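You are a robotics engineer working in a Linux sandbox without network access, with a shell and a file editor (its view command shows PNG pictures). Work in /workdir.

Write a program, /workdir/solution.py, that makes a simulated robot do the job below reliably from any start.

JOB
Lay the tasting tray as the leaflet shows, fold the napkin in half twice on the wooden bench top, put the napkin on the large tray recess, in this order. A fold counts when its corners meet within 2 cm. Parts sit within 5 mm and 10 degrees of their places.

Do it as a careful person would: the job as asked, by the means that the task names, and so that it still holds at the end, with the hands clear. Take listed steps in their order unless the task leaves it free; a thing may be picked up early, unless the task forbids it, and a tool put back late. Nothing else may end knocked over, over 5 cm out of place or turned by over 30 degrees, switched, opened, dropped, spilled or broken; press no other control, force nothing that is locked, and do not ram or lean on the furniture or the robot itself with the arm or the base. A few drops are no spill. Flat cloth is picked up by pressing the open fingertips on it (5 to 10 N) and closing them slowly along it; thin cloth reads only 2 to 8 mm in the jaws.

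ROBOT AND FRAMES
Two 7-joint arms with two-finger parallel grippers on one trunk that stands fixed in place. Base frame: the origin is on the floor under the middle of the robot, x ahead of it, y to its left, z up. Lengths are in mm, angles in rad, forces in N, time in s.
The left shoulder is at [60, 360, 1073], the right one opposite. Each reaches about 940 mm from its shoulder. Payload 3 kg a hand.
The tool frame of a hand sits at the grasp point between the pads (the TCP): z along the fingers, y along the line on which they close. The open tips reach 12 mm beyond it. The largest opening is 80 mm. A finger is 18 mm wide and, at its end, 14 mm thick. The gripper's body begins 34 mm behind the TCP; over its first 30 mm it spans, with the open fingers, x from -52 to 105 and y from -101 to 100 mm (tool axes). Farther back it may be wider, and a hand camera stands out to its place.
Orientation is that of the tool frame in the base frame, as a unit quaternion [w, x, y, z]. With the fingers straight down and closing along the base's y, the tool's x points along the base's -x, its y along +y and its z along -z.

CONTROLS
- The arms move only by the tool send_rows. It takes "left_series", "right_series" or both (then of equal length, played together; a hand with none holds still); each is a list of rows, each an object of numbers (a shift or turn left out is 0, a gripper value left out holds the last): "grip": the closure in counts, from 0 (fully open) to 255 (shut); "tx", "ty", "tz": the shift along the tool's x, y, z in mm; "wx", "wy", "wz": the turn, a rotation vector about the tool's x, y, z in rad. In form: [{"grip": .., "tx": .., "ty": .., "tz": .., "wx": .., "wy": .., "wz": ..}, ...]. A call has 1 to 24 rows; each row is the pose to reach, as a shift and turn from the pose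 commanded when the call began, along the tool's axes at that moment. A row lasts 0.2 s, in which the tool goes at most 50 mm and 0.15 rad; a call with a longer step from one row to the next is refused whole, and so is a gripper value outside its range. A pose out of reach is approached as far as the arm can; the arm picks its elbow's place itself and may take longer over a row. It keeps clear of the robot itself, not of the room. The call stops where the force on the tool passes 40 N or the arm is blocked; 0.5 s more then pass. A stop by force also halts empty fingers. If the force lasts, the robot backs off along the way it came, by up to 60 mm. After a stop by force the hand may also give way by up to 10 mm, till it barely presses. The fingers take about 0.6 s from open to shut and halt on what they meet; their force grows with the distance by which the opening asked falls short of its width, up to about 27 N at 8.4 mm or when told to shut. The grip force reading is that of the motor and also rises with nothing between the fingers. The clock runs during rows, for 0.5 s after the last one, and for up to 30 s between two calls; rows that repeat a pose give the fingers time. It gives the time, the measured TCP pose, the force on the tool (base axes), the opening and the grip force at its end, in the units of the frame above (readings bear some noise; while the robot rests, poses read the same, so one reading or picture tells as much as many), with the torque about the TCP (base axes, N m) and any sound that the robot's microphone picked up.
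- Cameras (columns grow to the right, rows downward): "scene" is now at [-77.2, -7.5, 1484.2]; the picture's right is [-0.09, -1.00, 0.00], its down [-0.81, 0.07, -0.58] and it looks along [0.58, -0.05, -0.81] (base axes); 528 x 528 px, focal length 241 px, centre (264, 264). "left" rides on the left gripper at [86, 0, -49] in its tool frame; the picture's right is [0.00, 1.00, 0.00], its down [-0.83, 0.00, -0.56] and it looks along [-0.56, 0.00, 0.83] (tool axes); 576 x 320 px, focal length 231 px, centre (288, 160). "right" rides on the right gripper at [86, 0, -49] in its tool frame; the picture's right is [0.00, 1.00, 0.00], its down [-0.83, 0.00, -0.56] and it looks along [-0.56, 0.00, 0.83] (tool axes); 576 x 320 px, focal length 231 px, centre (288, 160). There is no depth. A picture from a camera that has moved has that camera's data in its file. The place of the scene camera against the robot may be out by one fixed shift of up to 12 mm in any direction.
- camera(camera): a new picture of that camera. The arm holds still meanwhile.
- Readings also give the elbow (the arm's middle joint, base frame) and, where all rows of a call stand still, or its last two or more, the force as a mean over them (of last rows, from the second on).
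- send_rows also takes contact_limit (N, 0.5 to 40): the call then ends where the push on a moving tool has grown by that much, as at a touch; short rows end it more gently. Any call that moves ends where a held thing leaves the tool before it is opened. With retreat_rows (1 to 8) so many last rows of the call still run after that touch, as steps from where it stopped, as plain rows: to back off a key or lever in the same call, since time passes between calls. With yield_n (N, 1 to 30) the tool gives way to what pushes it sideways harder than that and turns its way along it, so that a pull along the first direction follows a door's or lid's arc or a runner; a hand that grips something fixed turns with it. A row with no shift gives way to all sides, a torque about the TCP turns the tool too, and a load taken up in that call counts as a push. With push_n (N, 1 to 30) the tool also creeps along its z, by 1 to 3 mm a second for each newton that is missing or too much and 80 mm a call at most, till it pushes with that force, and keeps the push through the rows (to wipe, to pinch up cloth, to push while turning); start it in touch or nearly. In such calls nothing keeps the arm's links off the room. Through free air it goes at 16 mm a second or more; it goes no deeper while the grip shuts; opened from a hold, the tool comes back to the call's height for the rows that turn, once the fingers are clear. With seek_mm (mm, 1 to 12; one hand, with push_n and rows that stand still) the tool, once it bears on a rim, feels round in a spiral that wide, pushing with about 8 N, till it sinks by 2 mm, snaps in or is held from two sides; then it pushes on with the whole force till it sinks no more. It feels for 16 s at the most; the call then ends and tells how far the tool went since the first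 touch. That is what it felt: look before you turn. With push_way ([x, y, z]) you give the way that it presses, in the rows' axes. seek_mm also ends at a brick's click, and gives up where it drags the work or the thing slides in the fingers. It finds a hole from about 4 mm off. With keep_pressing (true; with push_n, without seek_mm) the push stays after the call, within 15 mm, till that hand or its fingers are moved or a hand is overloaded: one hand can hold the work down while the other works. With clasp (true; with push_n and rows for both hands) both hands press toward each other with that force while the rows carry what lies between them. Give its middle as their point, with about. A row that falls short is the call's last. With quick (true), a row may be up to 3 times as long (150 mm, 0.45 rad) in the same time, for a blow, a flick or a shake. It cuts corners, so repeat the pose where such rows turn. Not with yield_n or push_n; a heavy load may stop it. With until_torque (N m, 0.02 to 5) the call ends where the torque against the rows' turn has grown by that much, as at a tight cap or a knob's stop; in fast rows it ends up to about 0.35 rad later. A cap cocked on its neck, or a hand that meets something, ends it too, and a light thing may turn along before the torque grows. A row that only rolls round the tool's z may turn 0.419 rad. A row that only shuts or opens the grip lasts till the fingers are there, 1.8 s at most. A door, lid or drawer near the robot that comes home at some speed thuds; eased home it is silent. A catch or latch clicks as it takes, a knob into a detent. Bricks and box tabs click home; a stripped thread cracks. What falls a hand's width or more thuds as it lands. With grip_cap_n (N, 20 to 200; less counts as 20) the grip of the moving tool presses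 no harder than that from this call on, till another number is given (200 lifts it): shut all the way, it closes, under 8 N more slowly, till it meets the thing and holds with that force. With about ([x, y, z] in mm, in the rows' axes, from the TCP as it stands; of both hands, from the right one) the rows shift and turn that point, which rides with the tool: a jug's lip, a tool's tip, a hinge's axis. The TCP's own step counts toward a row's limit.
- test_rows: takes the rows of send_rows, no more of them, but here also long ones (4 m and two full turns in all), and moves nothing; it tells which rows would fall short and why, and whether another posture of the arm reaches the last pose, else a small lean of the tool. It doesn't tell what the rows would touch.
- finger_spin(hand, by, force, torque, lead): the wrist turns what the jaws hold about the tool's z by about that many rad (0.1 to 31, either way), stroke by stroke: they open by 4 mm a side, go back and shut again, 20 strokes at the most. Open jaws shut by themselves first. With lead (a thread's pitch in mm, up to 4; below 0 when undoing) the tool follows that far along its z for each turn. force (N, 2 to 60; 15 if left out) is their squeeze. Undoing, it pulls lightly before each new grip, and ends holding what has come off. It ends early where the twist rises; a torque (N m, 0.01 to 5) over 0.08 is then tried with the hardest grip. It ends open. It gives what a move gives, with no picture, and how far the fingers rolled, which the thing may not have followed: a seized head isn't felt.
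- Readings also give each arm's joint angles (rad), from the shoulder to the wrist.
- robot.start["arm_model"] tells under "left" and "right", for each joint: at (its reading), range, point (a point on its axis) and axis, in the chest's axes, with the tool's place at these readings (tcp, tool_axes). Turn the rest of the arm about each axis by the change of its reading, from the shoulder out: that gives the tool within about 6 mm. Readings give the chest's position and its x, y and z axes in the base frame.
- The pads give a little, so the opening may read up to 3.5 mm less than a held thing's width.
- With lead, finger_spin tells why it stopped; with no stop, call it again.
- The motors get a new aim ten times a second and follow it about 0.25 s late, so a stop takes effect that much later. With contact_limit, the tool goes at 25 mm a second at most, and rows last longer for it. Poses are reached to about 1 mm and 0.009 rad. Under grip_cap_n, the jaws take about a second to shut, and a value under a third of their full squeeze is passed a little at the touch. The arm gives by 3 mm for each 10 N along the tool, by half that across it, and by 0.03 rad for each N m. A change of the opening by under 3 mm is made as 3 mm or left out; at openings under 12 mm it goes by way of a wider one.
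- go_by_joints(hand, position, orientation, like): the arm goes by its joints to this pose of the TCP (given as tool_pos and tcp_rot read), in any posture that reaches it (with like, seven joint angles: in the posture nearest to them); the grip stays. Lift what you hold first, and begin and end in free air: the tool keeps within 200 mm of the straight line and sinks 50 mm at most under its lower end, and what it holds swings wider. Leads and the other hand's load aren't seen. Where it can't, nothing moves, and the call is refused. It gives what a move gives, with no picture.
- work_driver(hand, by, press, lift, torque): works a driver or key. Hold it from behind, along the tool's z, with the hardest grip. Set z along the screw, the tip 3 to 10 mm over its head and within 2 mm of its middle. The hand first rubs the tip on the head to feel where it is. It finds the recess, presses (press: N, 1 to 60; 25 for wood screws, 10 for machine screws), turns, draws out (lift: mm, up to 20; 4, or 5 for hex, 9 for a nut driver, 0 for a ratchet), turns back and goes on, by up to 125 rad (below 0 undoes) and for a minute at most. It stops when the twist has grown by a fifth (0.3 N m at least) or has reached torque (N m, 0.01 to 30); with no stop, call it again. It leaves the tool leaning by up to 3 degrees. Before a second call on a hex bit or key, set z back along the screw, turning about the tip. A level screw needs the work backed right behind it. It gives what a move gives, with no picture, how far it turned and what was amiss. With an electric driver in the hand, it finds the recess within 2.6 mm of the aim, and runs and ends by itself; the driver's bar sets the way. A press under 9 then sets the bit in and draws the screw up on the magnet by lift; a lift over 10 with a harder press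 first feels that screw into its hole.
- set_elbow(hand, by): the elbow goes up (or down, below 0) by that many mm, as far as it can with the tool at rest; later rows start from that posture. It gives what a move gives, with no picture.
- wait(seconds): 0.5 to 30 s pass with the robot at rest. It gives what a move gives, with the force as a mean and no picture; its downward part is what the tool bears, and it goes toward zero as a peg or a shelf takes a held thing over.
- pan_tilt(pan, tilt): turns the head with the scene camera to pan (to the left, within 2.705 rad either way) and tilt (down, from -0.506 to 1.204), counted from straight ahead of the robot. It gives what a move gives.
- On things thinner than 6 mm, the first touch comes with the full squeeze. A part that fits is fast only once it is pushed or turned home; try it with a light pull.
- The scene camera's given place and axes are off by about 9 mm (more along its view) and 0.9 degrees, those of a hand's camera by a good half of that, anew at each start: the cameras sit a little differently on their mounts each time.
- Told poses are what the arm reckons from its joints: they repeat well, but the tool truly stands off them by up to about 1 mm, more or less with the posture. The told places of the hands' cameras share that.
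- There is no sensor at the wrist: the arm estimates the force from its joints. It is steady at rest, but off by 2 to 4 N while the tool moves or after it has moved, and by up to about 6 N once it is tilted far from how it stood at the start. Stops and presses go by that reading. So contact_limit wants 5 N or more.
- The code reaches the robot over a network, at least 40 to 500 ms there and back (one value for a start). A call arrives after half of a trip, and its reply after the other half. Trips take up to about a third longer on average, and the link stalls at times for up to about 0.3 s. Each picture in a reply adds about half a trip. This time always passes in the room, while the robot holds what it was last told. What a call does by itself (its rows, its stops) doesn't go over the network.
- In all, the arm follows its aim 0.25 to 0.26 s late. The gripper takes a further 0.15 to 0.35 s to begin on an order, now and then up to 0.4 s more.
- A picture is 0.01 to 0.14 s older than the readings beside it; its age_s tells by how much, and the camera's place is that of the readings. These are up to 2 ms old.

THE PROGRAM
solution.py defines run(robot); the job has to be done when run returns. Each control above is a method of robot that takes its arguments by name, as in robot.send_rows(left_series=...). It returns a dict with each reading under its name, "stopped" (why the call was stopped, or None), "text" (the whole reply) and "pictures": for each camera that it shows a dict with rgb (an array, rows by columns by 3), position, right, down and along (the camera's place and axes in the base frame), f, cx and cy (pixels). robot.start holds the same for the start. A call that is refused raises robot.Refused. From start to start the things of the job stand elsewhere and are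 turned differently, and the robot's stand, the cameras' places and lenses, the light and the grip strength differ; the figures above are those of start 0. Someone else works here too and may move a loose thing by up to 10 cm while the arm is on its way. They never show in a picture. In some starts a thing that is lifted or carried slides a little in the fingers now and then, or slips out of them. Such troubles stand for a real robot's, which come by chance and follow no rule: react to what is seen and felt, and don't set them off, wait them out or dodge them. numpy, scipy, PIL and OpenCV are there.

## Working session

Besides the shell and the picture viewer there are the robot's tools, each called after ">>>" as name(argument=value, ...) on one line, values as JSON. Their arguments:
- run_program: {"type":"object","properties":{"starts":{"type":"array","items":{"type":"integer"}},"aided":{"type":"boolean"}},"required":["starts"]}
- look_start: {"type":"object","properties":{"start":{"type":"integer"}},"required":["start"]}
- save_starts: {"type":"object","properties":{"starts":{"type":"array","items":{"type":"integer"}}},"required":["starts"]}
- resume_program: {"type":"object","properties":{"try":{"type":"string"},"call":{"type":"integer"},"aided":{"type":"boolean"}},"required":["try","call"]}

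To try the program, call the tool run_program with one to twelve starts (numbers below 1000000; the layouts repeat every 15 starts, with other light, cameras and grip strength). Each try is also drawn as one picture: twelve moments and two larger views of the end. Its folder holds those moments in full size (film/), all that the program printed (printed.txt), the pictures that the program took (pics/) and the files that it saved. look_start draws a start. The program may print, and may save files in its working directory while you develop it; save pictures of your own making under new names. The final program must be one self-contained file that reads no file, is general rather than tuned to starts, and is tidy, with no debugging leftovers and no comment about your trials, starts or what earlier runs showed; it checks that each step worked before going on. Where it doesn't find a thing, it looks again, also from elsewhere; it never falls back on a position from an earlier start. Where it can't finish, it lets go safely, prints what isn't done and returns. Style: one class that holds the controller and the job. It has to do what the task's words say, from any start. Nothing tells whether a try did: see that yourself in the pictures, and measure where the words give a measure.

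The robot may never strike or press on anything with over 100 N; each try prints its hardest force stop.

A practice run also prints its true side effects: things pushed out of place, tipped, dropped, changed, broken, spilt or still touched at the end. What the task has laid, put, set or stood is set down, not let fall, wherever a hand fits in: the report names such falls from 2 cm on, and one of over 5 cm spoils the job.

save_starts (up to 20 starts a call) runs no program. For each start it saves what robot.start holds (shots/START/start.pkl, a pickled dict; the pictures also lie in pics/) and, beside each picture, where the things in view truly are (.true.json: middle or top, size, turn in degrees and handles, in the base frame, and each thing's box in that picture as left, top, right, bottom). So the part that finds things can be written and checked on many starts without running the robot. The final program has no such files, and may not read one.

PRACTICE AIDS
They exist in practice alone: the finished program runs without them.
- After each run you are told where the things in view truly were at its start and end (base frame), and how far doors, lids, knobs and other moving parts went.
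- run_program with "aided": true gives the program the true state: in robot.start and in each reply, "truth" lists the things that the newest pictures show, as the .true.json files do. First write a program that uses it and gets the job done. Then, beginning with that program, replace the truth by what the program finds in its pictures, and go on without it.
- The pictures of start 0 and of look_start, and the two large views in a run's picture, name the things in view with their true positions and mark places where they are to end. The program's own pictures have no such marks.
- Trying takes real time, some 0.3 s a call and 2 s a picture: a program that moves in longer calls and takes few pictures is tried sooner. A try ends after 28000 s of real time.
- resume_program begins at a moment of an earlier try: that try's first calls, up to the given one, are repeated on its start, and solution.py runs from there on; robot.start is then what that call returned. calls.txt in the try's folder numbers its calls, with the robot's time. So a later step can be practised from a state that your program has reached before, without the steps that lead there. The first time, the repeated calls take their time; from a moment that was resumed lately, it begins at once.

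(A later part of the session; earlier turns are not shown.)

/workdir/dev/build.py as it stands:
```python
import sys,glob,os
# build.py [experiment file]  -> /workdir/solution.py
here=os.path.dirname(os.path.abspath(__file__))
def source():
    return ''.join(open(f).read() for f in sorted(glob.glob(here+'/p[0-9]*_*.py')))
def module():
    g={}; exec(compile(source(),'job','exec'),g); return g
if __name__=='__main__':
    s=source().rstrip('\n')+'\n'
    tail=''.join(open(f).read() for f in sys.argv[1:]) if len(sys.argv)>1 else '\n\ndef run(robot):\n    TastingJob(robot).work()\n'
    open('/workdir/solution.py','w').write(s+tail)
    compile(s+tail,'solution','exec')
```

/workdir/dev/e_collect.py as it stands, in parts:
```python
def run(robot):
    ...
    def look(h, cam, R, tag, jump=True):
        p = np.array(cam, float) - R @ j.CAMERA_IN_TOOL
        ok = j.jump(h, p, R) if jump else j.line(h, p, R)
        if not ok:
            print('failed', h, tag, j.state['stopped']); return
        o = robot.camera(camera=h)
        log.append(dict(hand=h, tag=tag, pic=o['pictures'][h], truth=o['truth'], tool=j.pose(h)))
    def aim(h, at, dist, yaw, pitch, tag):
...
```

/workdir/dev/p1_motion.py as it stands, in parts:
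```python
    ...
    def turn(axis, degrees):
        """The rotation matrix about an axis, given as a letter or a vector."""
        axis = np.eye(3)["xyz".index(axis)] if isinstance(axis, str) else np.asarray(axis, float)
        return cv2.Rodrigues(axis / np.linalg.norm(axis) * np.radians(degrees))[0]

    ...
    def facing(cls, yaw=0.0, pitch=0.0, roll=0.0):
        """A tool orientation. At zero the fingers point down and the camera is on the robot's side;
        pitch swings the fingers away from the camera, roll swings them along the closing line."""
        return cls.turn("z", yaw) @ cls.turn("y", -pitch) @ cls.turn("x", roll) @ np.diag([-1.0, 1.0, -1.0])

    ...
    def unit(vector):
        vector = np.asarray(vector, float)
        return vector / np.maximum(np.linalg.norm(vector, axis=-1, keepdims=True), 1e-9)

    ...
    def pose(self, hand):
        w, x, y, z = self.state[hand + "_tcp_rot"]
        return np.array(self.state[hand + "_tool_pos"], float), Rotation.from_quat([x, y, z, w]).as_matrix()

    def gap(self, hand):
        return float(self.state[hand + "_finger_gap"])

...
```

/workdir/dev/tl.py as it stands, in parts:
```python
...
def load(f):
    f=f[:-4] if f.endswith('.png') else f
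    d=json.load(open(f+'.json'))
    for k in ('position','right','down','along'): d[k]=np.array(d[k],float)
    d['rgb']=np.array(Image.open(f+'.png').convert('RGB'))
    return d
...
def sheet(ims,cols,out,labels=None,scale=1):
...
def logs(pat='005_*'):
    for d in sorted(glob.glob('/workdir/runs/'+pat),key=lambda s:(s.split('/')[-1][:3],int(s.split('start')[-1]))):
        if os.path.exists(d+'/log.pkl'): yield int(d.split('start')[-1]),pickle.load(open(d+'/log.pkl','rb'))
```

View /tmp/a.png

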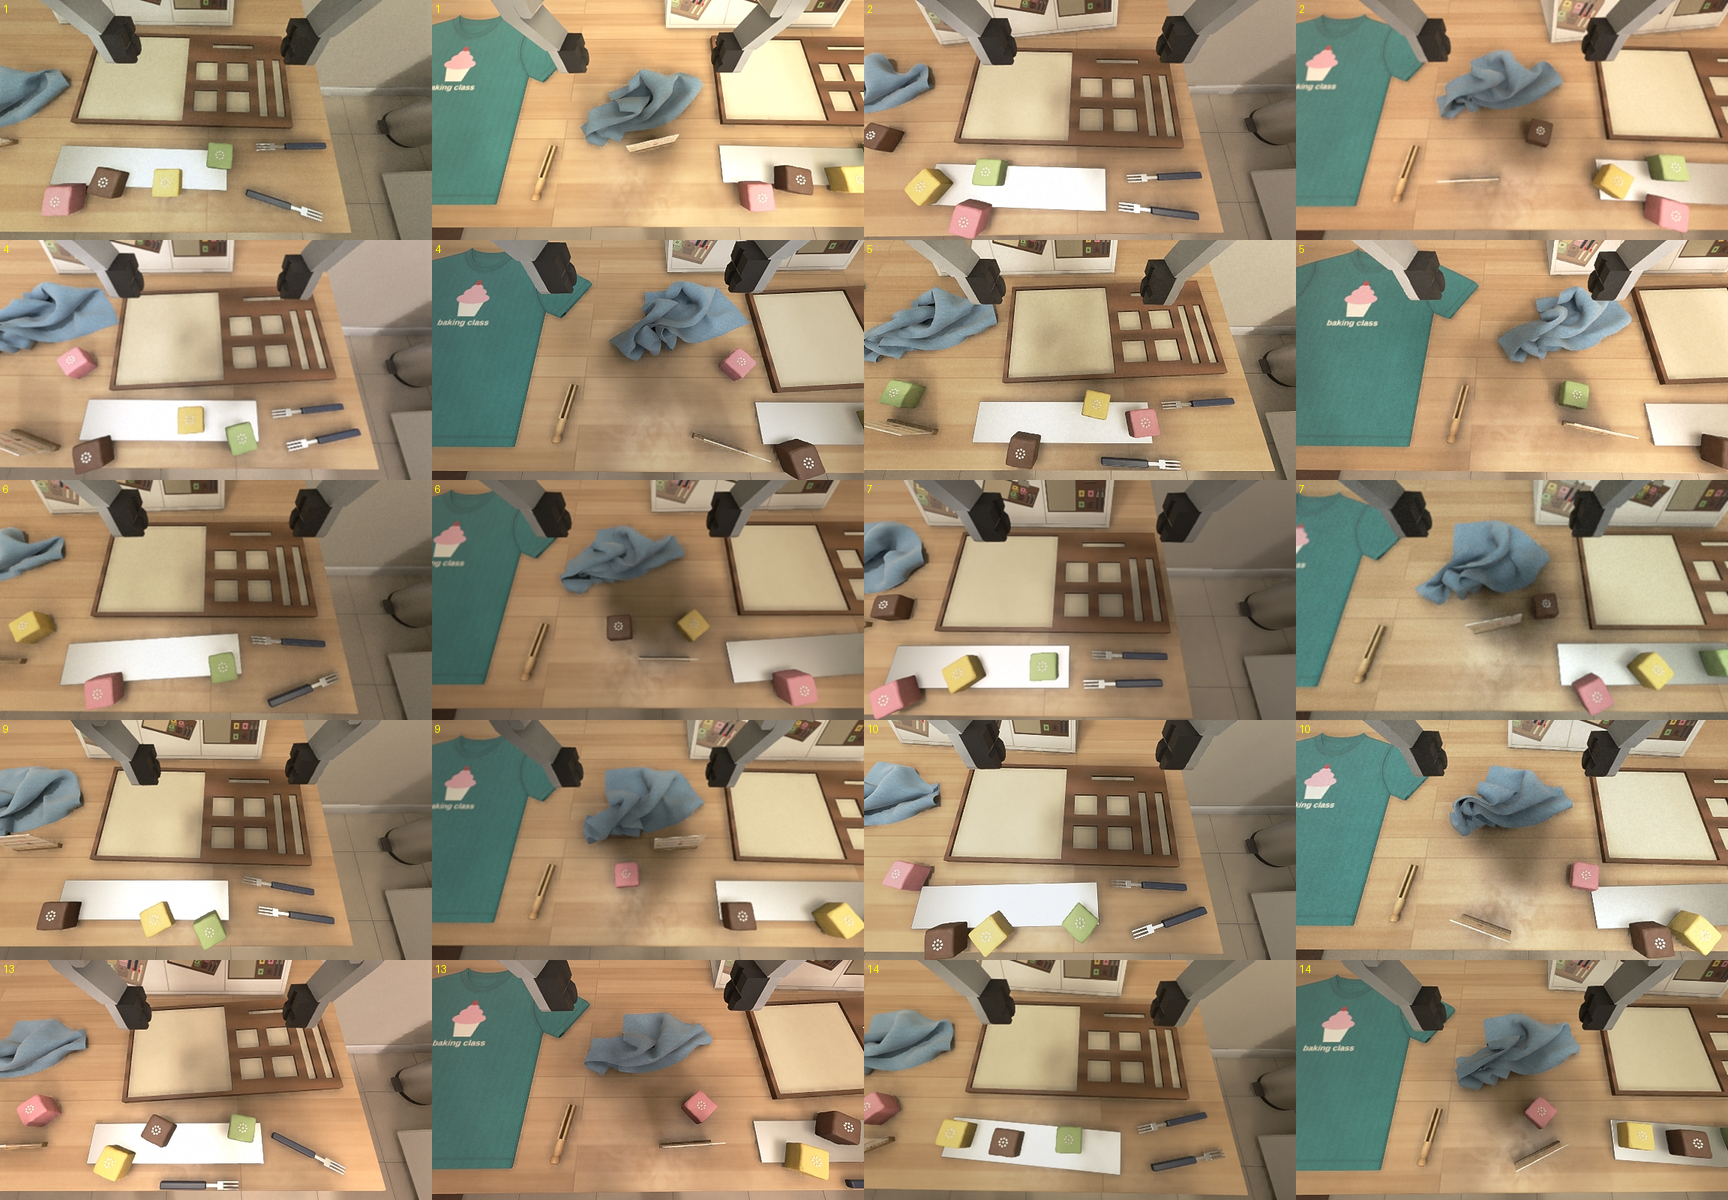

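```bash
cd /workdir/dev; python3 -c "
from tl import *
ims=[];lab=[]
for s,L in logs():
    for e in L:
        if e['tag'].startswith('flav'): ims.append(np.ascontiguousarray(e['pic']['rgb'][::-1,::-1][40:260,148:428])); lab.append(s)
for s,L in logs():
    if s in (2,7):
      for e in L:
        if e['tag'].endswith('B') and not e['tag'].startswith('fl'): ims.append(np.ascontiguousarray(e['pic']['rgb'][::-1,::-1][40:260,148:428])); lab.append(s)
sheet(ims[:30],6,'/tmp/a.png',lab,1)
"
```

```text
(no output)
```

View /tmp/a.png

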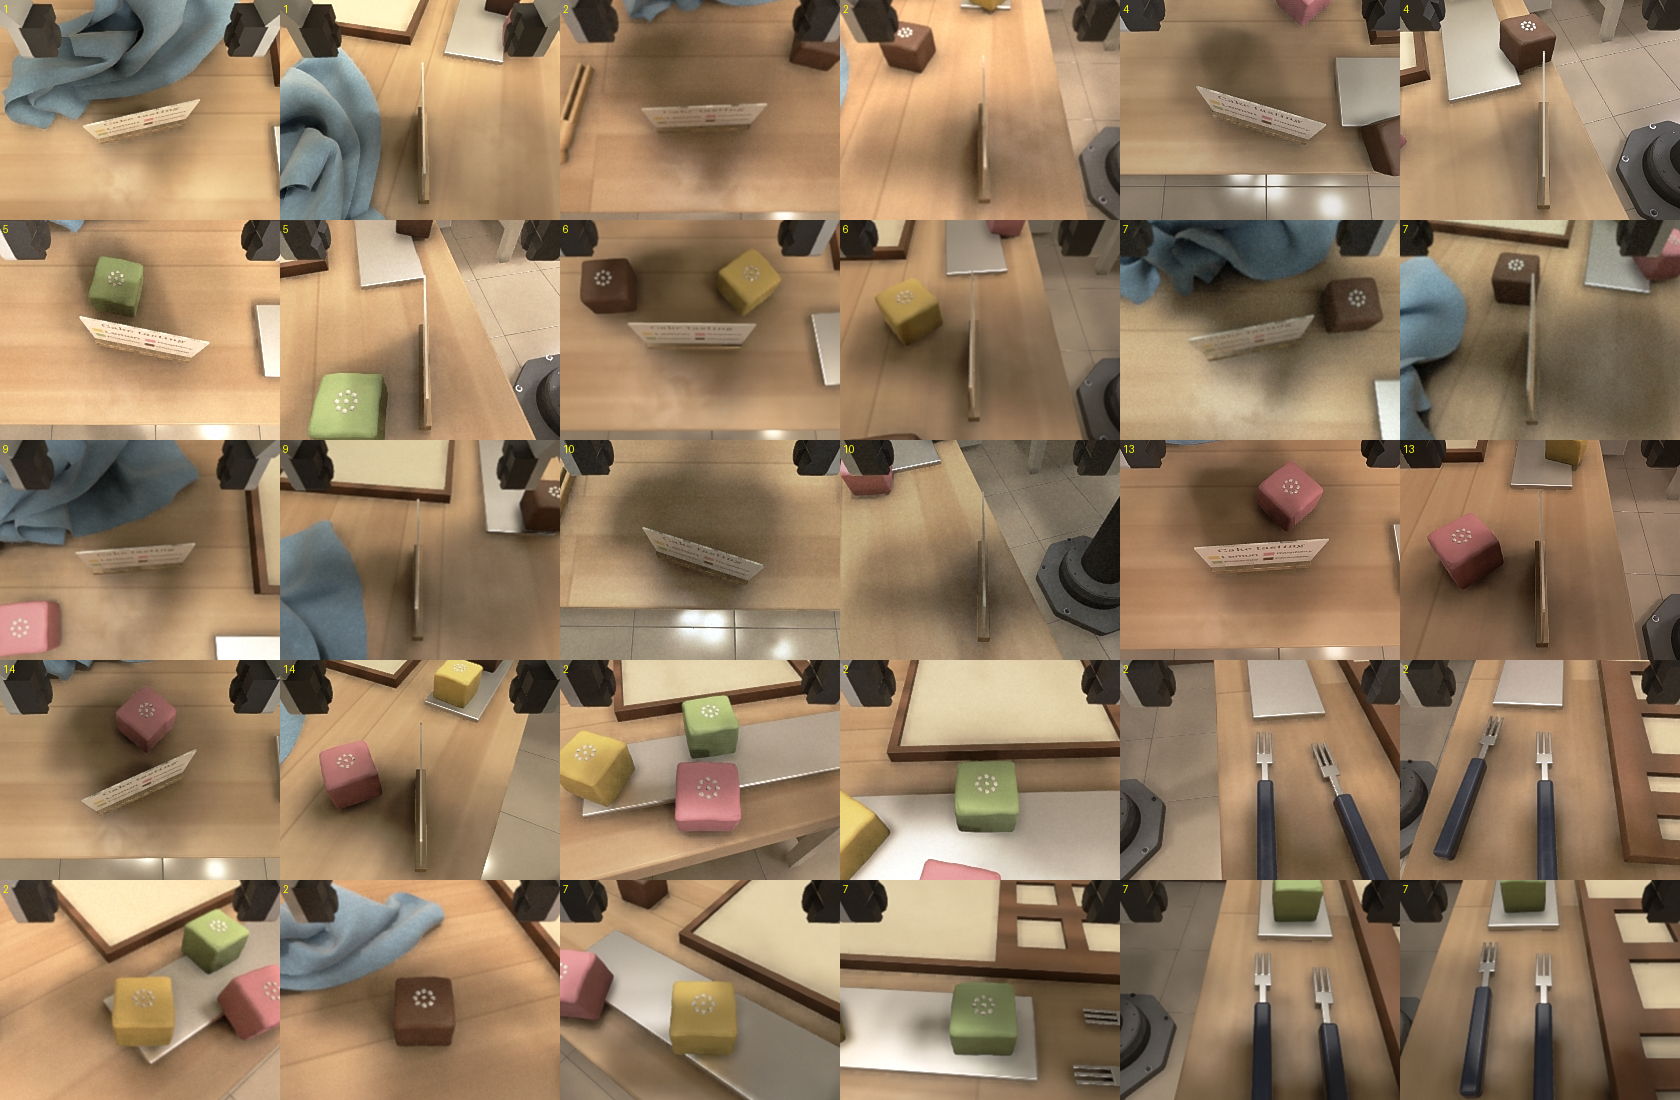

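```bash
cd /workdir/dev; cat > p2_vision.py <<'EOF'
    # ------------------------------------------------------------------ pictures

    def as_view(self, hand, picture, tool, gap):
        """A hand camera's picture with all that is needed to measure in it."""
        rgb = np.asarray(picture["rgb"], np.float32)[..., :3]
        view = Record(hand=hand, rgb=rgb, smooth=cv2.GaussianBlur(rgb, (0, 0), 0.7), tool=tool, gap=gap,
                      place=np.array(picture["position"], float), f=float(picture["f"]),
                      axes=Rotation.from_matrix(np.array([picture[k] for k in ("right", "down", "along")]).T).as_matrix(),
                      centre=np.array([picture["cx"], picture["cy"]], float) - 0.5)
        view.clear = self.clear_of_fingers(view)
        return view

    def shoot(self, hand):
        picture = self.robot.camera(camera=hand)["pictures"][hand]
        return self.as_view(hand, picture, self.pose(hand), self.gap(hand))

    def camera_pose(self, view, mount=None):
        """Where the camera truly is: its told pose corrected by the measured error of its mount."""
        mount = self.mount[view.hand] if mount is None else mount
        return view.place + view.axes @ mount[:3], view.axes @ cv2.Rodrigues(np.radians(mount[3:]))[0]

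    def project(self, view, points, mount=None):
        place, axes = self.camera_pose(view, mount)
        local = (np.asarray(points, float) - place) @ axes
        return view.centre + view.f * local[..., :2] / np.maximum(local[..., 2:], 1.0)

    def rays(self, view, pixels):
        place, axes = self.camera_pose(view)
        flat = (np.asarray(pixels, float) - view.centre) / view.f
        return place, self.unit(np.concatenate([flat, np.ones_like(flat[..., :1])], -1) @ axes.T)

    def on_level(self, view, pixels, height):
        """The points at this height that the pixels show."""
        place, ways = self.rays(view, pixels)
        return place + ways * (height - place[2]) / np.minimum(ways[..., 2:], -1e-3)

    @staticmethod
    def sample(image, pixels):
        """The image's values at fractional pixels; zero outside it."""
        flat = np.asarray(pixels, np.float32).reshape(-1, 2)
        width = 1024
        padded = np.zeros((-(-len(flat) // width) * width, 2), np.float32)
        padded[:len(flat)] = np.clip(flat, -1e4, 1e4)
        values = cv2.remap(image.astype(np.float32, copy=False), padded.reshape(-1, width, 2), None, cv2.INTER_LINEAR)
        return values.reshape(len(padded), -1)[:len(flat)].reshape(np.shape(pixels)[:-1] + image.shape[2:])

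    def clear_of_fingers(self, view):
        """A mask of the pixels that the hand's own fingers do not cover."""
        mask = np.ones(view.rgb.shape[:2], np.uint8)
        place, rot = view.tool
        slack = 1.5 if self.mount[view.hand].any() else 9.0
        for side in (-1, 1):
            corners = [(x * (half + slack), side * (view.gap / 2 + y), z)
                       for z, half, inner, outer in ((self.TIP + slack, 9, 0, 14), (-10, 9, 0, 17), (-34, 11, 0, 28))
                       for x in (-1, 1) for y in (inner - slack, outer + slack)]
            pixels = self.project(view, place + np.array(corners) @ rot.T)
            cv2.fillConvexPoly(mask, cv2.convexHull(np.round(pixels).astype(np.int32)), 0)
        mask[:2], mask[-2:], mask[:, :2], mask[:, -2:] = 0, 0, 0, 0
        return mask.astype(np.float32)

    def look_at(self, hand, target, distance, yaw=0.0, pitch=0.0, nearby=(0,)):
        """A picture of a point from a distance, from the first of the nearby pitches within reach, or None."""
        for extra in nearby:
            rot = self.facing(yaw, pitch + extra)
            place = np.asarray(target, float) - rot @ (self.CAMERA_IN_TOOL + distance * np.array([-0.56, 0.0, 0.83]))
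            if self.travel(hand, place, rot):
                return self.shoot(hand)
        return None

    @staticmethod
    def grid(low, high, cell, height):
        """Level points in rows along x and columns along y."""
        xs, ys = np.arange(low[0], high[0], cell), np.arange(low[1], high[1], cell)
        return np.stack(np.broadcast_arrays(xs[:, None], ys[None, :], height), -1).astype(float)

    def edge_offsets(self, view, pixels, normals, reach, image, sign):
        """How far along each normal the image has its steepest step, and how steep that is.
        sign 1 wants it brighter along the normal, -1 darker and 0 takes any change of colour."""
        steps = np.arange(-reach - 1, reach + 1.25, 0.5)
        along = np.array([-1.0, 0.0, 1.0])[:, None, None, None] * normals[:, None, ::-1] * [1, -1]
        line = pixels[:, None] + steps[:, None] * normals[:, None]
        profile = self.sample(image, line + along).mean(0)
        slope = profile[:, 2:] - profile[:, :-2]
        slope = sign * slope if sign else np.linalg.norm(slope, axis=-1)
        best = np.argmax(slope * (1 - 0.3 * (steps[1:-1] / (reach + 1)) ** 2), 1)
        inner = np.clip(best, 1, slope.shape[1] - 2)
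        before, peak, after = (slope[np.arange(len(best)), inner + k] for k in (-1, 0, 1))
        shift = np.clip(0.5 * (before - after) / np.minimum(before - 2 * peak + after, -1e-6), -1, 1)
        seen = (self.sample(view.clear, line).min(1) > 0.99) & (best == inner)
        return steps[1:-1][inner] + 0.5 * shift, np.where(seen, peak, 0.0)

    def image_normals(self, view, points, tangents, outward):
        """The pixels of points on edges, and the edges' normals in the picture, on the outward side."""
        pixels = self.project(view, points)
        normals = self.unit(self.project(view, points + tangents) - pixels)[:, ::-1] * [1, -1]
        side = np.sum(normals * (self.project(view, points + outward) - pixels), 1)
        return pixels, normals * np.where(side < 0, -1, 1)[:, None]

EOF
cat > p3_tray.py <<'EOF'
    # ------------------------------------------------------------------ the tray

    # In the tray's frame, x runs to its back, y to its left, and z is zero at its top.
    TRAY_HALF = np.array([110.0, 212.5])
    TRAY_HEIGHT = 14.0
    TRAY_DEPTH = 5.0
    # Each hollow's middle and half sizes, named by what the leaflet puts there.
    HOLLOWS = {"napkin": (0.0, 102.5, 102.0, 102.0),
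               "lemon": (12.0, -43.0, 24.0, 24.0), "raspberry": (12.0, -110.0, 24.0, 24.0),
               "pistachio": (-59.0, -43.0, 24.0, 24.0), "chocolate": (-59.0, -110.0, 24.0, 24.0),
               "card": (79.0, -100.0, 5.5, 47.0),
               "inner fork": (-22.0, -161.0, 68.0, 8.5), "outer fork": (-22.0, -196.0, 68.0, 8.5)}

    def from_tray(self, points, tray=None):
        tray = self.tray if tray is None else tray
        return np.asarray(points, float) @ self.turn("z", tray[3]).T + tray[:3]

    def to_tray(self, points):
        return (np.asarray(points, float) - self.tray[:3]) @ self.turn("z", self.tray[3])

    @property
    def bench(self):
        return self.tray[2] - self.TRAY_HEIGHT

    def search_tray(self, view, height):
        """The tray's rough pose (x, y, z, yaw) in a picture, and how well it matches."""
        cell = 3.0
        middle = self.on_level(view, view.centre, height)
        points = self.grid(middle[:2] - [350, 520], middle[:2] + [400, 520], cell, height)
        pixels = self.project(view, points)
        seen = self.sample(view.clear, pixels) > 0.99
        level = np.log(self.sample(view.smooth[..., 1], pixels) + 10)
        level = np.where(seen, level - np.median(level[seen]), 0).astype(np.float32)
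        patch = self.grid((-105, -210), (106, 211), cell, 0.0)
        best = (-1.0, None)
        for yaw in range(-24, 25, 3):
            local = patch @ self.turn("z", yaw)
            pattern = -(np.abs(local[..., :2]) < self.TRAY_HALF).all(-1).astype(np.float32)
            for x, y, half_x, half_y in self.HOLLOWS.values():
                pattern[(np.abs(local[..., 0] - x) < half_x) & (np.abs(local[..., 1] - y) < half_y)] = 0.3
            scores = cv2.matchTemplate(level, cv2.GaussianBlur(pattern, (0, 0), 0.8), cv2.TM_CCOEFF_NORMED)
            row, column = np.unravel_index(np.argmax(scores), scores.shape)
            if scores[row, column] > best[0]:
                best = (float(scores[row, column]), np.r_[points[row, column] - patch[0, 0], yaw])
        return best[1], best[0]

    def tray_edges(self, view, tray, reach, hollows):
        """Points on the hollows' edges (tray frame), where the picture shows them, and their normals."""
        points, outward = [], []
        for name in hollows:
            x, y, half_x, half_y = self.HOLLOWS[name]
            for axis, sign in itertools.product((0, 1), (-1, 1)):
                half = (half_x, half_y)
                span = half[1 - axis] - 5
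                for offset in np.linspace(-span, span, int(span / (3 + span / 30)) + 1):
                    point = np.array([x, y, 0.0])
                    point[axis] += sign * half[axis]
                    point[1 - axis] += offset
                    points.append(point)
                    outward.append(sign * np.eye(3)[axis])
        points, outward = np.array(points), np.array(outward)
        ways = outward @ self.turn("z", tray[3]).T
        wall_seen = np.sum((self.camera_pose(view)[0] - self.from_tray(points, tray)) * ways, 1) < 0
        points[wall_seen, 2] = -self.TRAY_DEPTH
        pixels, normals = self.image_normals(view, self.from_tray(points, tray), np.cross(ways, self.UP), ways)
        green = view.smooth[..., 1]
        offsets, slopes = self.edge_offsets(view, pixels, normals, reach, green, -1)
        good = slopes > 0.12 * self.sample(green, pixels + offsets[:, None] * normals) + 2
        return points[good], (pixels + offsets[:, None] * normals)[good], normals[good]

    def fit_tray(self, views, tray, hollows, calibrate=None, reaches=(6, 3, 2)):
        """Fits the tray's pose to the pictures and, for the hand named by calibrate, its camera's mount.
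        Returns the pose and the share of the edge points found that agree with it."""
        tray, share = np.array(tray, float), 0.0
        level = tray[2]
        firmness = 0.05 if self.tray is None else 5.0
        for reach in reaches:
            edges = [self.tray_edges(view, tray, reach, hollows) for view in views]
            if sum(len(points) for points, _, _ in edges) < 40:
                return tray, 0.0

            def misses(values):
                mount = values[5:] if calibrate else None
                return np.concatenate([
                    np.sum((self.project(view, self.from_tray(points, values[:4]),
                                         mount if view.hand == calibrate else None) - found) * normals, 1) + values[4]
                    for view, (points, found, normals) in zip(views, edges)])

            def residuals(values):
                return np.r_[misses(values), (values[2] - level) * firmness, values[4],
                             values[5:] / [8, 8, 8, 1, 1, 1] if calibrate else []]

            values = least_squares(residuals, np.r_[tray, 0.0, self.mount[calibrate] if calibrate else []],
                                   loss="soft_l1", f_scale=reach / 8).x
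            tray, share = values[:4], float(np.mean(np.abs(misses(values)) < 0.8))
            if calibrate:
                self.mount[calibrate] = values[5:]
        return tray, share

EOF
cat > t_tray.py <<'EOF'
import build,pickle,time,numpy as np
from tl import *
from types import SimpleNamespace as N
from scipy.optimize import least_squares
J=build.module()['TastingJob']
np.set_printoptions(precision=2,suppress=True,linewidth=150)
start=pickle.load(open('../shots/0/start.pkl','rb'))
def calib(L,verbose=False):
    j=J(N(start=start))
    for e in L: e['view']=j.as_view(e['hand'],e['pic'],e['tool'],80.)
    V=[e['view'] for e in L if e['hand']=='right' and e['tag'] in('survey','cal')]
    t,sc=j.search_tray(V[0],754.)
    H=list(j.HOLLOWS)
    t,sh=j.fit_tray(V[:1],t,H,'right')
    for k in range(2,len(V)+1):
        t,sh=j.fit_tray(V[:k],t,H,'right',(8,4) if k<len(V) else (8,4,2,2))
    j.tray=t
    tr=[x for x in L[0]['truth'] if x['name']=='tasting tray'][0]
    VL=[e['view'] for e in L if e['hand']=='left' and e['tag'] in('survey','cal')]
    t2,sh2=j.fit_tray(V+VL[:1],t,H,'left',(10,6,3))
    t2,sh2=j.fit_tray(V+VL,t,H,'left',(8,4,2))
    if verbose: print(round(sc,2),round(sh,2),t-np.r_[tr['centre'][:2],754,tr['yaw']+90],j.mount['right'],'|',round(sh2,2),j.mount['left'])
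    for e in L: e['view']=j.as_view(e['hand'],e['pic'],e['tool'],80.)
    return j,V
if __name__=='__main__':
    acc={}
    for s,L in logs():
        t0=time.time(); j,V=calib(L,True)
        for v in V[1:]:
          for n,(x,y,hx,hy) in j.HOLLOWS.items():
            P,F,Nn=j.tray_edges(v,j.tray,3,[n])
            for p,f in zip(P,F):
                q=j.to_tray(j.on_level(v,f,j.tray[2]+p[2]))
                ax=0 if abs(abs(p[0]-x)-hx)<1e-6 else 1
                acc.setdefault((n,ax,int(np.sign(p[ax]-(x,y)[ax]))),[]).append(q[ax])
    for n in j.HOLLOWS:
        m={k[1:]:np.median(v) for k,v in acc.items() if k[0]==n}
        print(n,np.array([(m[0,1]+m[0,-1])/2,(m[1,1]+m[1,-1])/2,(m[0,1]-m[0,-1])/2,(m[1,1]-m[1,-1])/2]))
    print(time.time()-t0)
EOF
python3 t_tray.py
```

```text
0.78 0.84 [ 0.71  1.05 -0.75  0.17] [-1.06  3.49 -1.85  0.39 -0.69 -0.77] | 0.85 [  2.81   4.62 -13.1    0.66   0.14  -0.16]
0.74 0.86 [-0.6   1.04 -0.96  0.53] [ 4.33  3.37 -1.9   0.33  0.08  0.05] | 0.79 [ 2.29 -3.74 -3.04 -0.29  0.26 -0.03]
0.74 0.87 [-0.47  0.98  0.12  0.86] [-3.07  0.02 -7.82  0.61 -0.12 -0.91] | 0.86 [ 2.68 -0.09  6.62  0.61  0.21 -0.25]
0.65 0.87 [1.91 0.18 0.63 0.03] [-4.93  3.44 -5.82  0.46  0.2  -0.52] | 0.88 [ 3.57  3.14  3.11  0.71 -0.04 -0.37]
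0.75 0.82 [-1.06  0.8  -1.25  0.62] [ 1.1  -0.45 -0.12  0.03  0.35 -0.82] | 0.82 [-2.69 -3.75 -0.68  0.4  -0.29 -0.15]
0.75 0.82 [ 0.58  0.84 -0.4   0.28] [ 1.93  2.53  2.92 -0.39  0.23 -0.77] | 0.83 [-6.08 -0.87 -1.78  0.08  0.21 -0.52]
0.68 0.79 [ 0.29  1.23 -0.26  0.63] [  5.63   0.26 -13.97   0.52  -0.04  -0.26] | 0.81 [ -2.05  -1.16 -12.41  -0.15  -0.05  -0.06]
0.74 0.85 [ 0.06  0.7  -0.83  0.65] [-0.23 -1.71  5.82  0.25  0.03 -0.9 ] | 0.8 [ 0.57 -4.31 -2.08 -0.27  0.41 -0.53]
0.66 0.87 [-0.7   2.68 -2.58  1.22] [-0.15  3.75 -7.11  0.51  0.7  -0.2 ] | 0.88 [ 1.84 -4.62  6.16  0.47 -0.15  0.05]
0.7 0.86 [-0.23  0.27 -1.42  0.49] [ 1.47  2.72 -4.29  0.22 -0.03 -1.29] | 0.87 [-1.02  2.89 -3.67  0.06 -0.14  0.15]
napkin [  0.05 102.93 103.27 102.26]
lemon [ 12.09 -43.13  23.65  23.6 ]
raspberry [  12.07 -110.08   23.61   23.57]
pistachio [-58.92 -43.01  23.42  23.61]
chocolate [ -59.07 -110.07   23.52   23.51]
card [  79.14 -100.96    5.93   46.67]
inner fork [ -22.43 -160.95   68.22    8.24]
outer fork [ -22.53 -195.7    68.08    8.18]
0.550635576248169
```

```bash
cd /workdir/dev; cat > t_tray2.py <<'EOF'
from t_tray import *
from scipy.sparse import lil_matrix
names=list(J.HOLLOWS)
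D=[]
for s,L in logs():
    j,V=calib(L); V=[e['view'] for e in L]
    tr=[x for x in L[0]['truth'] if x['name']=='tasting tray'][0]
    obs=[]
    for e in L:
        if e['tag'] not in('survey','cal'): continue
        v=e['view']; rows=[]
        for k,n in enumerate(names):
            x,y,hx,hy=j.HOLLOWS[n]
            P,F,Nn=j.tray_edges(v,j.tray,3,[n])
            for p,f,nn in zip(P,F,Nn):
                ax=0 if abs(abs(p[0]-x)-hx)<1e-6 else 1
                rows.append((*p,*f,*nn,k,ax,np.sign(p[ax]-(x,y)[ax])))
        obs.append((v,np.array(rows)))
    D.append((j,obs,np.r_[tr['centre'][:2],754,tr['yaw']+90]))
G0=np.array([J.HOLLOWS[n] for n in names])
def res(x,split=False):
    G=x[:32].reshape(8,4); dz=x[32]; k1=x[33]; out=[]
    for i,(j,obs,tr) in enumerate(D):
        y=x[34+18*i:34+18*i+18]
        for v,r in obs:
            P=r[:,:3].copy(); k=r[:,7].astype(int); ax=r[:,8].astype(int)
            P[np.arange(len(P)),ax]+=G[k,ax]+r[:,9]*G[k,2+ax]
            P[P[:,2]<0,2]+=dz
            m=y[6:12] if v.hand=='right' else y[12:18]
            u=j.project(v,j.from_tray(P,y[:4]),m)-v.centre
            u=u*(1+k1*(u**2).sum(1,keepdims=True)/v.f**2)+v.centre
            out.append(((u-r[:,3:5])*r[:,5:7]).sum(1)+y[4 if v.hand=='right' else 5])
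        if not split: out.append(np.r_[(y[:4]-tr)*[.5,.5,.5,.5],y[6:]/np.tile([8,8,8,1,1,1],2)])
    return np.concatenate(out)
x0=np.r_[np.zeros(34),np.concatenate([np.r_[j.tray,0,0,j.mount['right'],j.mount['left']] for j,_,_ in D])]
x=x0
for it in range(6):
    r=res(x); Jm=np.stack([(res(x+1e-4*e)-r)/1e-4 for e in np.eye(len(x))],1)
    w=1/(1+(r/0.5)**2); x=x-np.linalg.solve(Jm.T@(Jm*w[:,None])+1e-3*np.eye(len(x)),Jm.T@(w*r))
print(G0+x[:32].reshape(8,4),x[32],x[33]*100); r=res(x,True); print(np.median(abs(r)),np.mean(abs(r)<.8))
for i,(j,obs,tr) in enumerate(D):
    y=x[34+18*i:52+18*i]; print(y[:4]-tr,y[4:6],y[6:12],y[12:])
EOF
python3 t_tray2.py
```

```text
[[  -0.15  102.3   101.95  101.89]
 [  11.86  -43.01   22.97   22.99]
 [  11.85 -109.11   22.96   22.92]
 [ -58.22  -43.01   22.91   22.97]
 [ -58.26 -109.09   22.94   22.9 ]
 [  78.11 -100.07    5.26   45.85]
 [ -22.15 -159.19   66.87    7.8 ]
 [ -22.18 -193.29   66.92    7.73]] 1.4404416719111248 -0.1411697120765195
0.14899531097088312 0.9835865436787846
[ 0.45  0.25 -1.51  0.1 ] [-0.    0.04] [-2.04  2.57  1.27  0.16 -0.45 -0.61] [  0.84   4.19 -13.5    0.47   0.34   0.03]
[-0.18  0.02 -1.31  0.07] [-0.03  0.07] [3.66 2.52 0.8  0.04 0.2  0.51] [ 1.72 -2.83 -4.17 -0.29  0.34  0.16]
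[-0.08 -0.   -1.06  0.37] [ 0.08 -0.03] [-3.13 -1.58 -4.21  0.25 -0.13 -0.45] [ 0.67 -0.38  6.42  0.44  0.43 -0.01]
[ 2.02 -0.75  0.31 -0.3 ] [-0.07  0.05] [-4.78  2.35 -3.06  0.13  0.14 -0.2 ] [ 2.04  2.86  3.16  0.44  0.17 -0.2 ]
[-0.7  -0.13 -1.9   0.17] [0.07 0.12] [ 0.5  -1.37  2.9  -0.25  0.48 -0.37] [-4.72 -4.26 -1.09  0.12 -0.1   0.11]
[ 0.1   0.12 -2.4   0.31] [0.05 0.23] [ 0.84  0.99  6.97 -0.61  0.5  -0.71] [-7.34 -1.78 -1.52  0.02  0.38 -0.45]
[ 0.69  0.31 -1.38  0.21] [-0.    0.15] [  4.84  -0.85 -10.44   0.27   0.12   0.15] [ -2.91  -1.14 -12.95  -0.18   0.06   0.08]
[ 0.48 -0.22 -2.07  0.1 ] [-0.05  0.05] [-0.62 -2.81  9.24  0.01  0.14 -0.41] [-0.45 -3.81 -2.68 -0.21  0.6  -0.34]
[-0.2   1.64 -3.15  0.68] [-0.03 -0.03] [-0.41  2.37 -3.95  0.13  0.71  0.31] [ 2.37 -5.07  7.33  0.13 -0.29  0.31]
[ 0.16 -0.65 -2.3   0.03] [0. 0.] [ 1.02  1.33 -0.98 -0.13  0.05 -0.85] [-1.39  2.52 -2.92 -0.19 -0.16  0.37]
```

```bash
cd /workdir/dev; python3 - <<'EOF'
import re
s=open('p3_tray.py').read()
a=s.index("    # In the tray's frame"); b=s.index("    def from_tray")
s=s[:a]+'''    # In the tray's frame, x runs to its back, y to its left, and z is zero on the floor of the hollows.
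    TRAY_HALF = np.array([110.0, 212.5])
    TRAY_BASE = 8.7
    TRAY_DEPTH = 3.6
    # Each hollow's middle and half sizes, named by what the leaflet puts there.
    HOLLOWS = {"napkin": (0.0, 102.3, 102.0, 102.0),
               "lemon": (12.0, -43.0, 23.0, 23.0), "raspberry": (12.0, -109.1, 23.0, 23.0),
               "pistachio": (-58.1, -43.0, 23.0, 23.0), "chocolate": (-58.1, -109.1, 23.0, 23.0),
               "card": (78.2, -100.1, 5.3, 45.9),
               "inner fork": (-22.0, -159.2, 66.9, 7.8), "outer fork": (-22.0, -193.3, 66.9, 7.8)}

'''+s[b:]
s=s.replace("self.tray[2] - self.TRAY_HEIGHT","self.tray[2] - self.TRAY_BASE").replace("points[wall_seen, 2] = -self.TRAY_DEPTH","points[~wall_seen, 2] = self.TRAY_DEPTH")
open('p3_tray.py','w').write(s)
s=open('t_tray.py').read().replace('754','749'); s=s[:s.index("    acc={}")]+'''    ims=[]
    for s,L in logs():
        j,V=calib(L,True)
        for h in j.HANDS:
            v=[e['view'] for e in L if e['hand']==h and e['tag']=='survey'][0]
            ys=np.arange(-75,75,.25); zs=np.arange(-20,25,.25)
            P=np.stack(np.broadcast_arrays(9.,ys[None],zs[:,None]),-1)
            im=j.sample(v.rgb,j.project(v,v.tool[0]+P@v.tool[1].T)).astype(np.uint8)
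            for y in(-40,40): im[:,int((y+75)*4)]=(255,0,0)
            im[32*4,:]=(255,0,0)
            ims.append(im)
    sheet(ims[:18],3,'/tmp/a.png',scale=.9)
'''
open('t_tray.py','w').write(s)
EOF
python3 t_tray.py
```

```text
0.82 1.0 [ 0.75  0.14 -0.08 -0.17] [-2.11  2.55  1.23  0.15 -0.45 -0.38] | 0.99 [  1.12   4.56 -13.6    0.47   0.28   0.08]
0.79 1.0 [-0.42  0.14 -0.64  0.1 ] [3.53 1.99 1.39 0.01 0.25 0.48] | 0.96 [ 2.01 -3.29 -3.62 -0.26  0.29  0.14]
0.8 1.0 [-0.16 -0.03  0.49  0.36] [-3.22 -1.54 -4.37  0.24 -0.12 -0.43] | 1.0 [ 1.03 -0.12  5.99  0.46  0.37  0.01]
0.71 0.97 [ 1.92 -0.77  1.47 -0.33] [-4.71  2.07 -2.82  0.09  0.11 -0.16] | 0.97 [ 2.63  2.72  3.57  0.45  0.06 -0.22]
0.77 1.0 [-0.93 -0.09 -1.15  0.19] [ 0.33 -1.85  3.4  -0.27  0.53 -0.38] | 0.99 [-4.28 -4.53 -0.78  0.17 -0.16  0.07]
0.78 1.0 [ 0.66 -0.05 -0.35 -0.08] [ 0.95  1.36  6.42 -0.61  0.46 -0.37] | 0.94 [-6.4   0.01 -2.02  0.2   0.24 -0.37]
0.74 0.99 [0.71 0.27 0.51 0.12] [  4.76  -0.53 -10.91   0.28   0.14   0.23] | 0.99 [ -2.48  -0.39 -13.44  -0.11  -0.01   0.09]
0.74 0.98 [ 0.15 -0.17 -0.16  0.24] [-0.71 -2.33  8.77  0.07  0.15 -0.51] | 0.95 [-0.07 -3.67 -3.03 -0.23  0.49 -0.35]
0.71 1.0 [-0.34  1.64 -1.62  0.72] [-0.55  2.45 -4.17  0.13  0.74  0.3 ] | 1.0 [ 2.79 -5.28  7.26  0.09 -0.37  0.3 ]
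0.75 1.0 [ 0.04 -0.64 -0.9   0.01] [ 0.9   1.3  -1.03 -0.13  0.08 -0.83] | 1.0 [-0.84  2.81 -3.   -0.13 -0.24  0.37]
```

View /tmp/a.png

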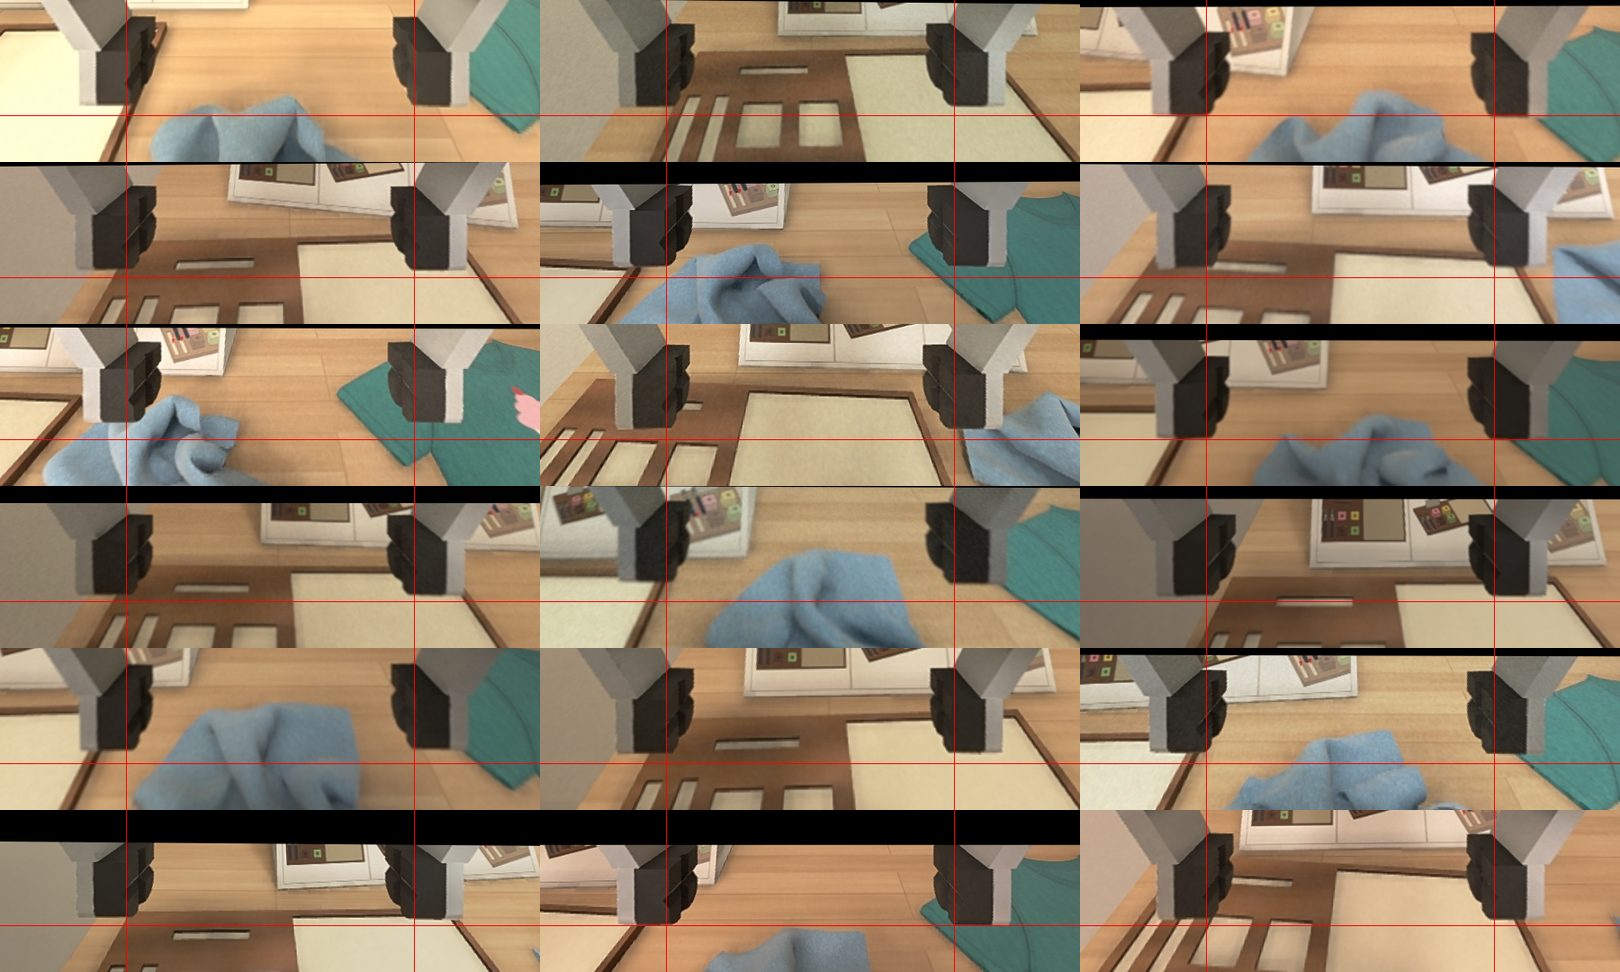

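```bash
cd /workdir/dev; python3 - <<'EOF'
s=open('p3_tray.py').read()
a=s.index("    def fit_tray")
s=s[:a]+'''    def pad_edges(self, view, reach):
        """Points on the backs and ends of the dark finger pads, where the picture shows them, and their normals."""
        place, rot = view.tool
        marks = [((9, side * (view.gap / 2 + 9.0), z), (0, side, 0)) for side in (-1, 1) for z in (-1, 2, 5)]
        marks += [((9, side * (view.gap / 2 + y), 10.0), (0, 0, 1)) for side in (-1, 1) for y in (3.5, 5, 6.5)]
        points, outward = (np.array(part, float) @ rot.T for part in zip(*marks))
        pixels, normals = self.image_normals(view, place + points, np.cross(outward, rot[:, 0]), outward)
        whole = Record(clear=np.ones_like(view.clear))
        offsets, slopes = self.edge_offsets(whole, pixels, normals, reach, view.smooth[..., 1], 1)
        good = slopes > 6
        return (place + points)[good], (pixels + offsets[:, None] * normals)[good], normals[good]

    def fit_tray(self, views, tray, hollows, calibrate=None, reaches=(6, 3, 2), pads=False):
        """Fits the tray's pose to the pictures and, for the hand named by calibrate, its camera's mount.
        Returns the pose and the share of the edge points found that agree with it."""
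        tray, share = np.array(tray, float), 0.0
        level = tray[2]
        firmness = 0.05 if self.tray is None else 5.0
        for reach in reaches:
            edges = [self.tray_edges(view, tray, reach, hollows) for view in views]
            if sum(len(points) for points, _, _ in edges) < 40:
                return tray, 0.0
            fingers = [(view, *self.pad_edges(view, 2 * reach)) for view in views if pads and view.hand == calibrate]

            def misses(values):
                mount = values[4:] if calibrate else None
                return np.concatenate([
                    np.sum((self.project(view, self.from_tray(points, values[:4]),
                                         mount if view.hand == calibrate else None) - found) * normals, 1)
                    for view, (points, found, normals) in zip(views, edges)])

            def residuals(values):
                pad_misses = [2 * np.sum((self.project(view, points, values[4:]) - found) * normals, 1)
                              for view, points, found, normals in fingers]
                return np.concatenate([misses(values), *pad_misses, [(values[2] - level) * firmness],
                                       values[4:] / [8, 8, 8, 1, 1, 1] if calibrate else []])

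            values = least_squares(residuals, np.r_[tray, self.mount[calibrate] if calibrate else []],
                                   loss="soft_l1", f_scale=reach / 8).x
            tray, share = values[:4], float(np.mean(np.abs(misses(values)) < 0.8))
            if calibrate:
                self.mount[calibrate] = values[4:]
        return tray, share

'''
open('p3_tray.py','w').write(s)
EOF
cat > t_pad.py <<'EOF'
from t_tray import *
A=[]
for s,L in logs():
    j,V=calib(L)
    for h in j.HANDS:
        Y=[];Z=[]
        for e in L:
            if e['hand']!=h or e['tag'] not in('survey','cal'): continue
            v=e['view']; v.gap=79.9
            P,F,Nn=j.pad_edges(v,7)
            o,w=j.rays(v,F); o=(o-v.tool[0])@v.tool[1]; w=w@v.tool[1]
            Q=o+w*((9-o[0])/w[:,:1]); Pl=(P-v.tool[0])@v.tool[1]
            for p,q in zip(Pl,Q):
                (Z if p[2]>9 else Y).append(q)
        Y=np.array(Y);Z=np.array(Z)
        r=[np.median(Y[Y[:,1]>0,1]),np.median(Y[Y[:,1]<0,1]),np.median(Z[:,2]),np.std(Z[:,2])]
        A.append([(r[0]-r[1])/2-39.95,(r[0]+r[1])/2,r[2],r[3]])
A=np.array(A); print(A.T); print(A.mean(0),A.std(0),A[1::2].mean(0))
EOF
python3 t_pad.py
```

```text
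[[ 9.32  9.27  9.62  9.6   9.88  9.29  8.24  9.17  9.54  9.33  9.07  9.43  9.47  9.27  9.86  9.11 10.36  9.14  9.41  9.22]
 [ 0.8   0.18 -0.13  0.05 -0.32  0.27  0.69 -0.37  0.3  -0.04  0.43  0.18  0.56  0.32 -1.   -0.16  0.9  -0.   -1.16  0.01]
 [ 9.01  9.64 11.62 10.3   8.87  9.    7.72  8.88 11.74 10.49  7.02 10.26  8.76  9.22  9.13 10.22 12.41 10.91 10.31 10.49]
 [ 1.31  0.43  0.57  0.23  0.15  0.55  2.05  1.4   0.26  0.23  2.46  0.19  0.81  0.43  0.29  0.41  0.47  0.53  0.43  0.59]]
[9.38 0.08 9.8  0.69] [0.4  0.51 1.3  0.62] [9.28 0.04 9.94 0.5 ]
```

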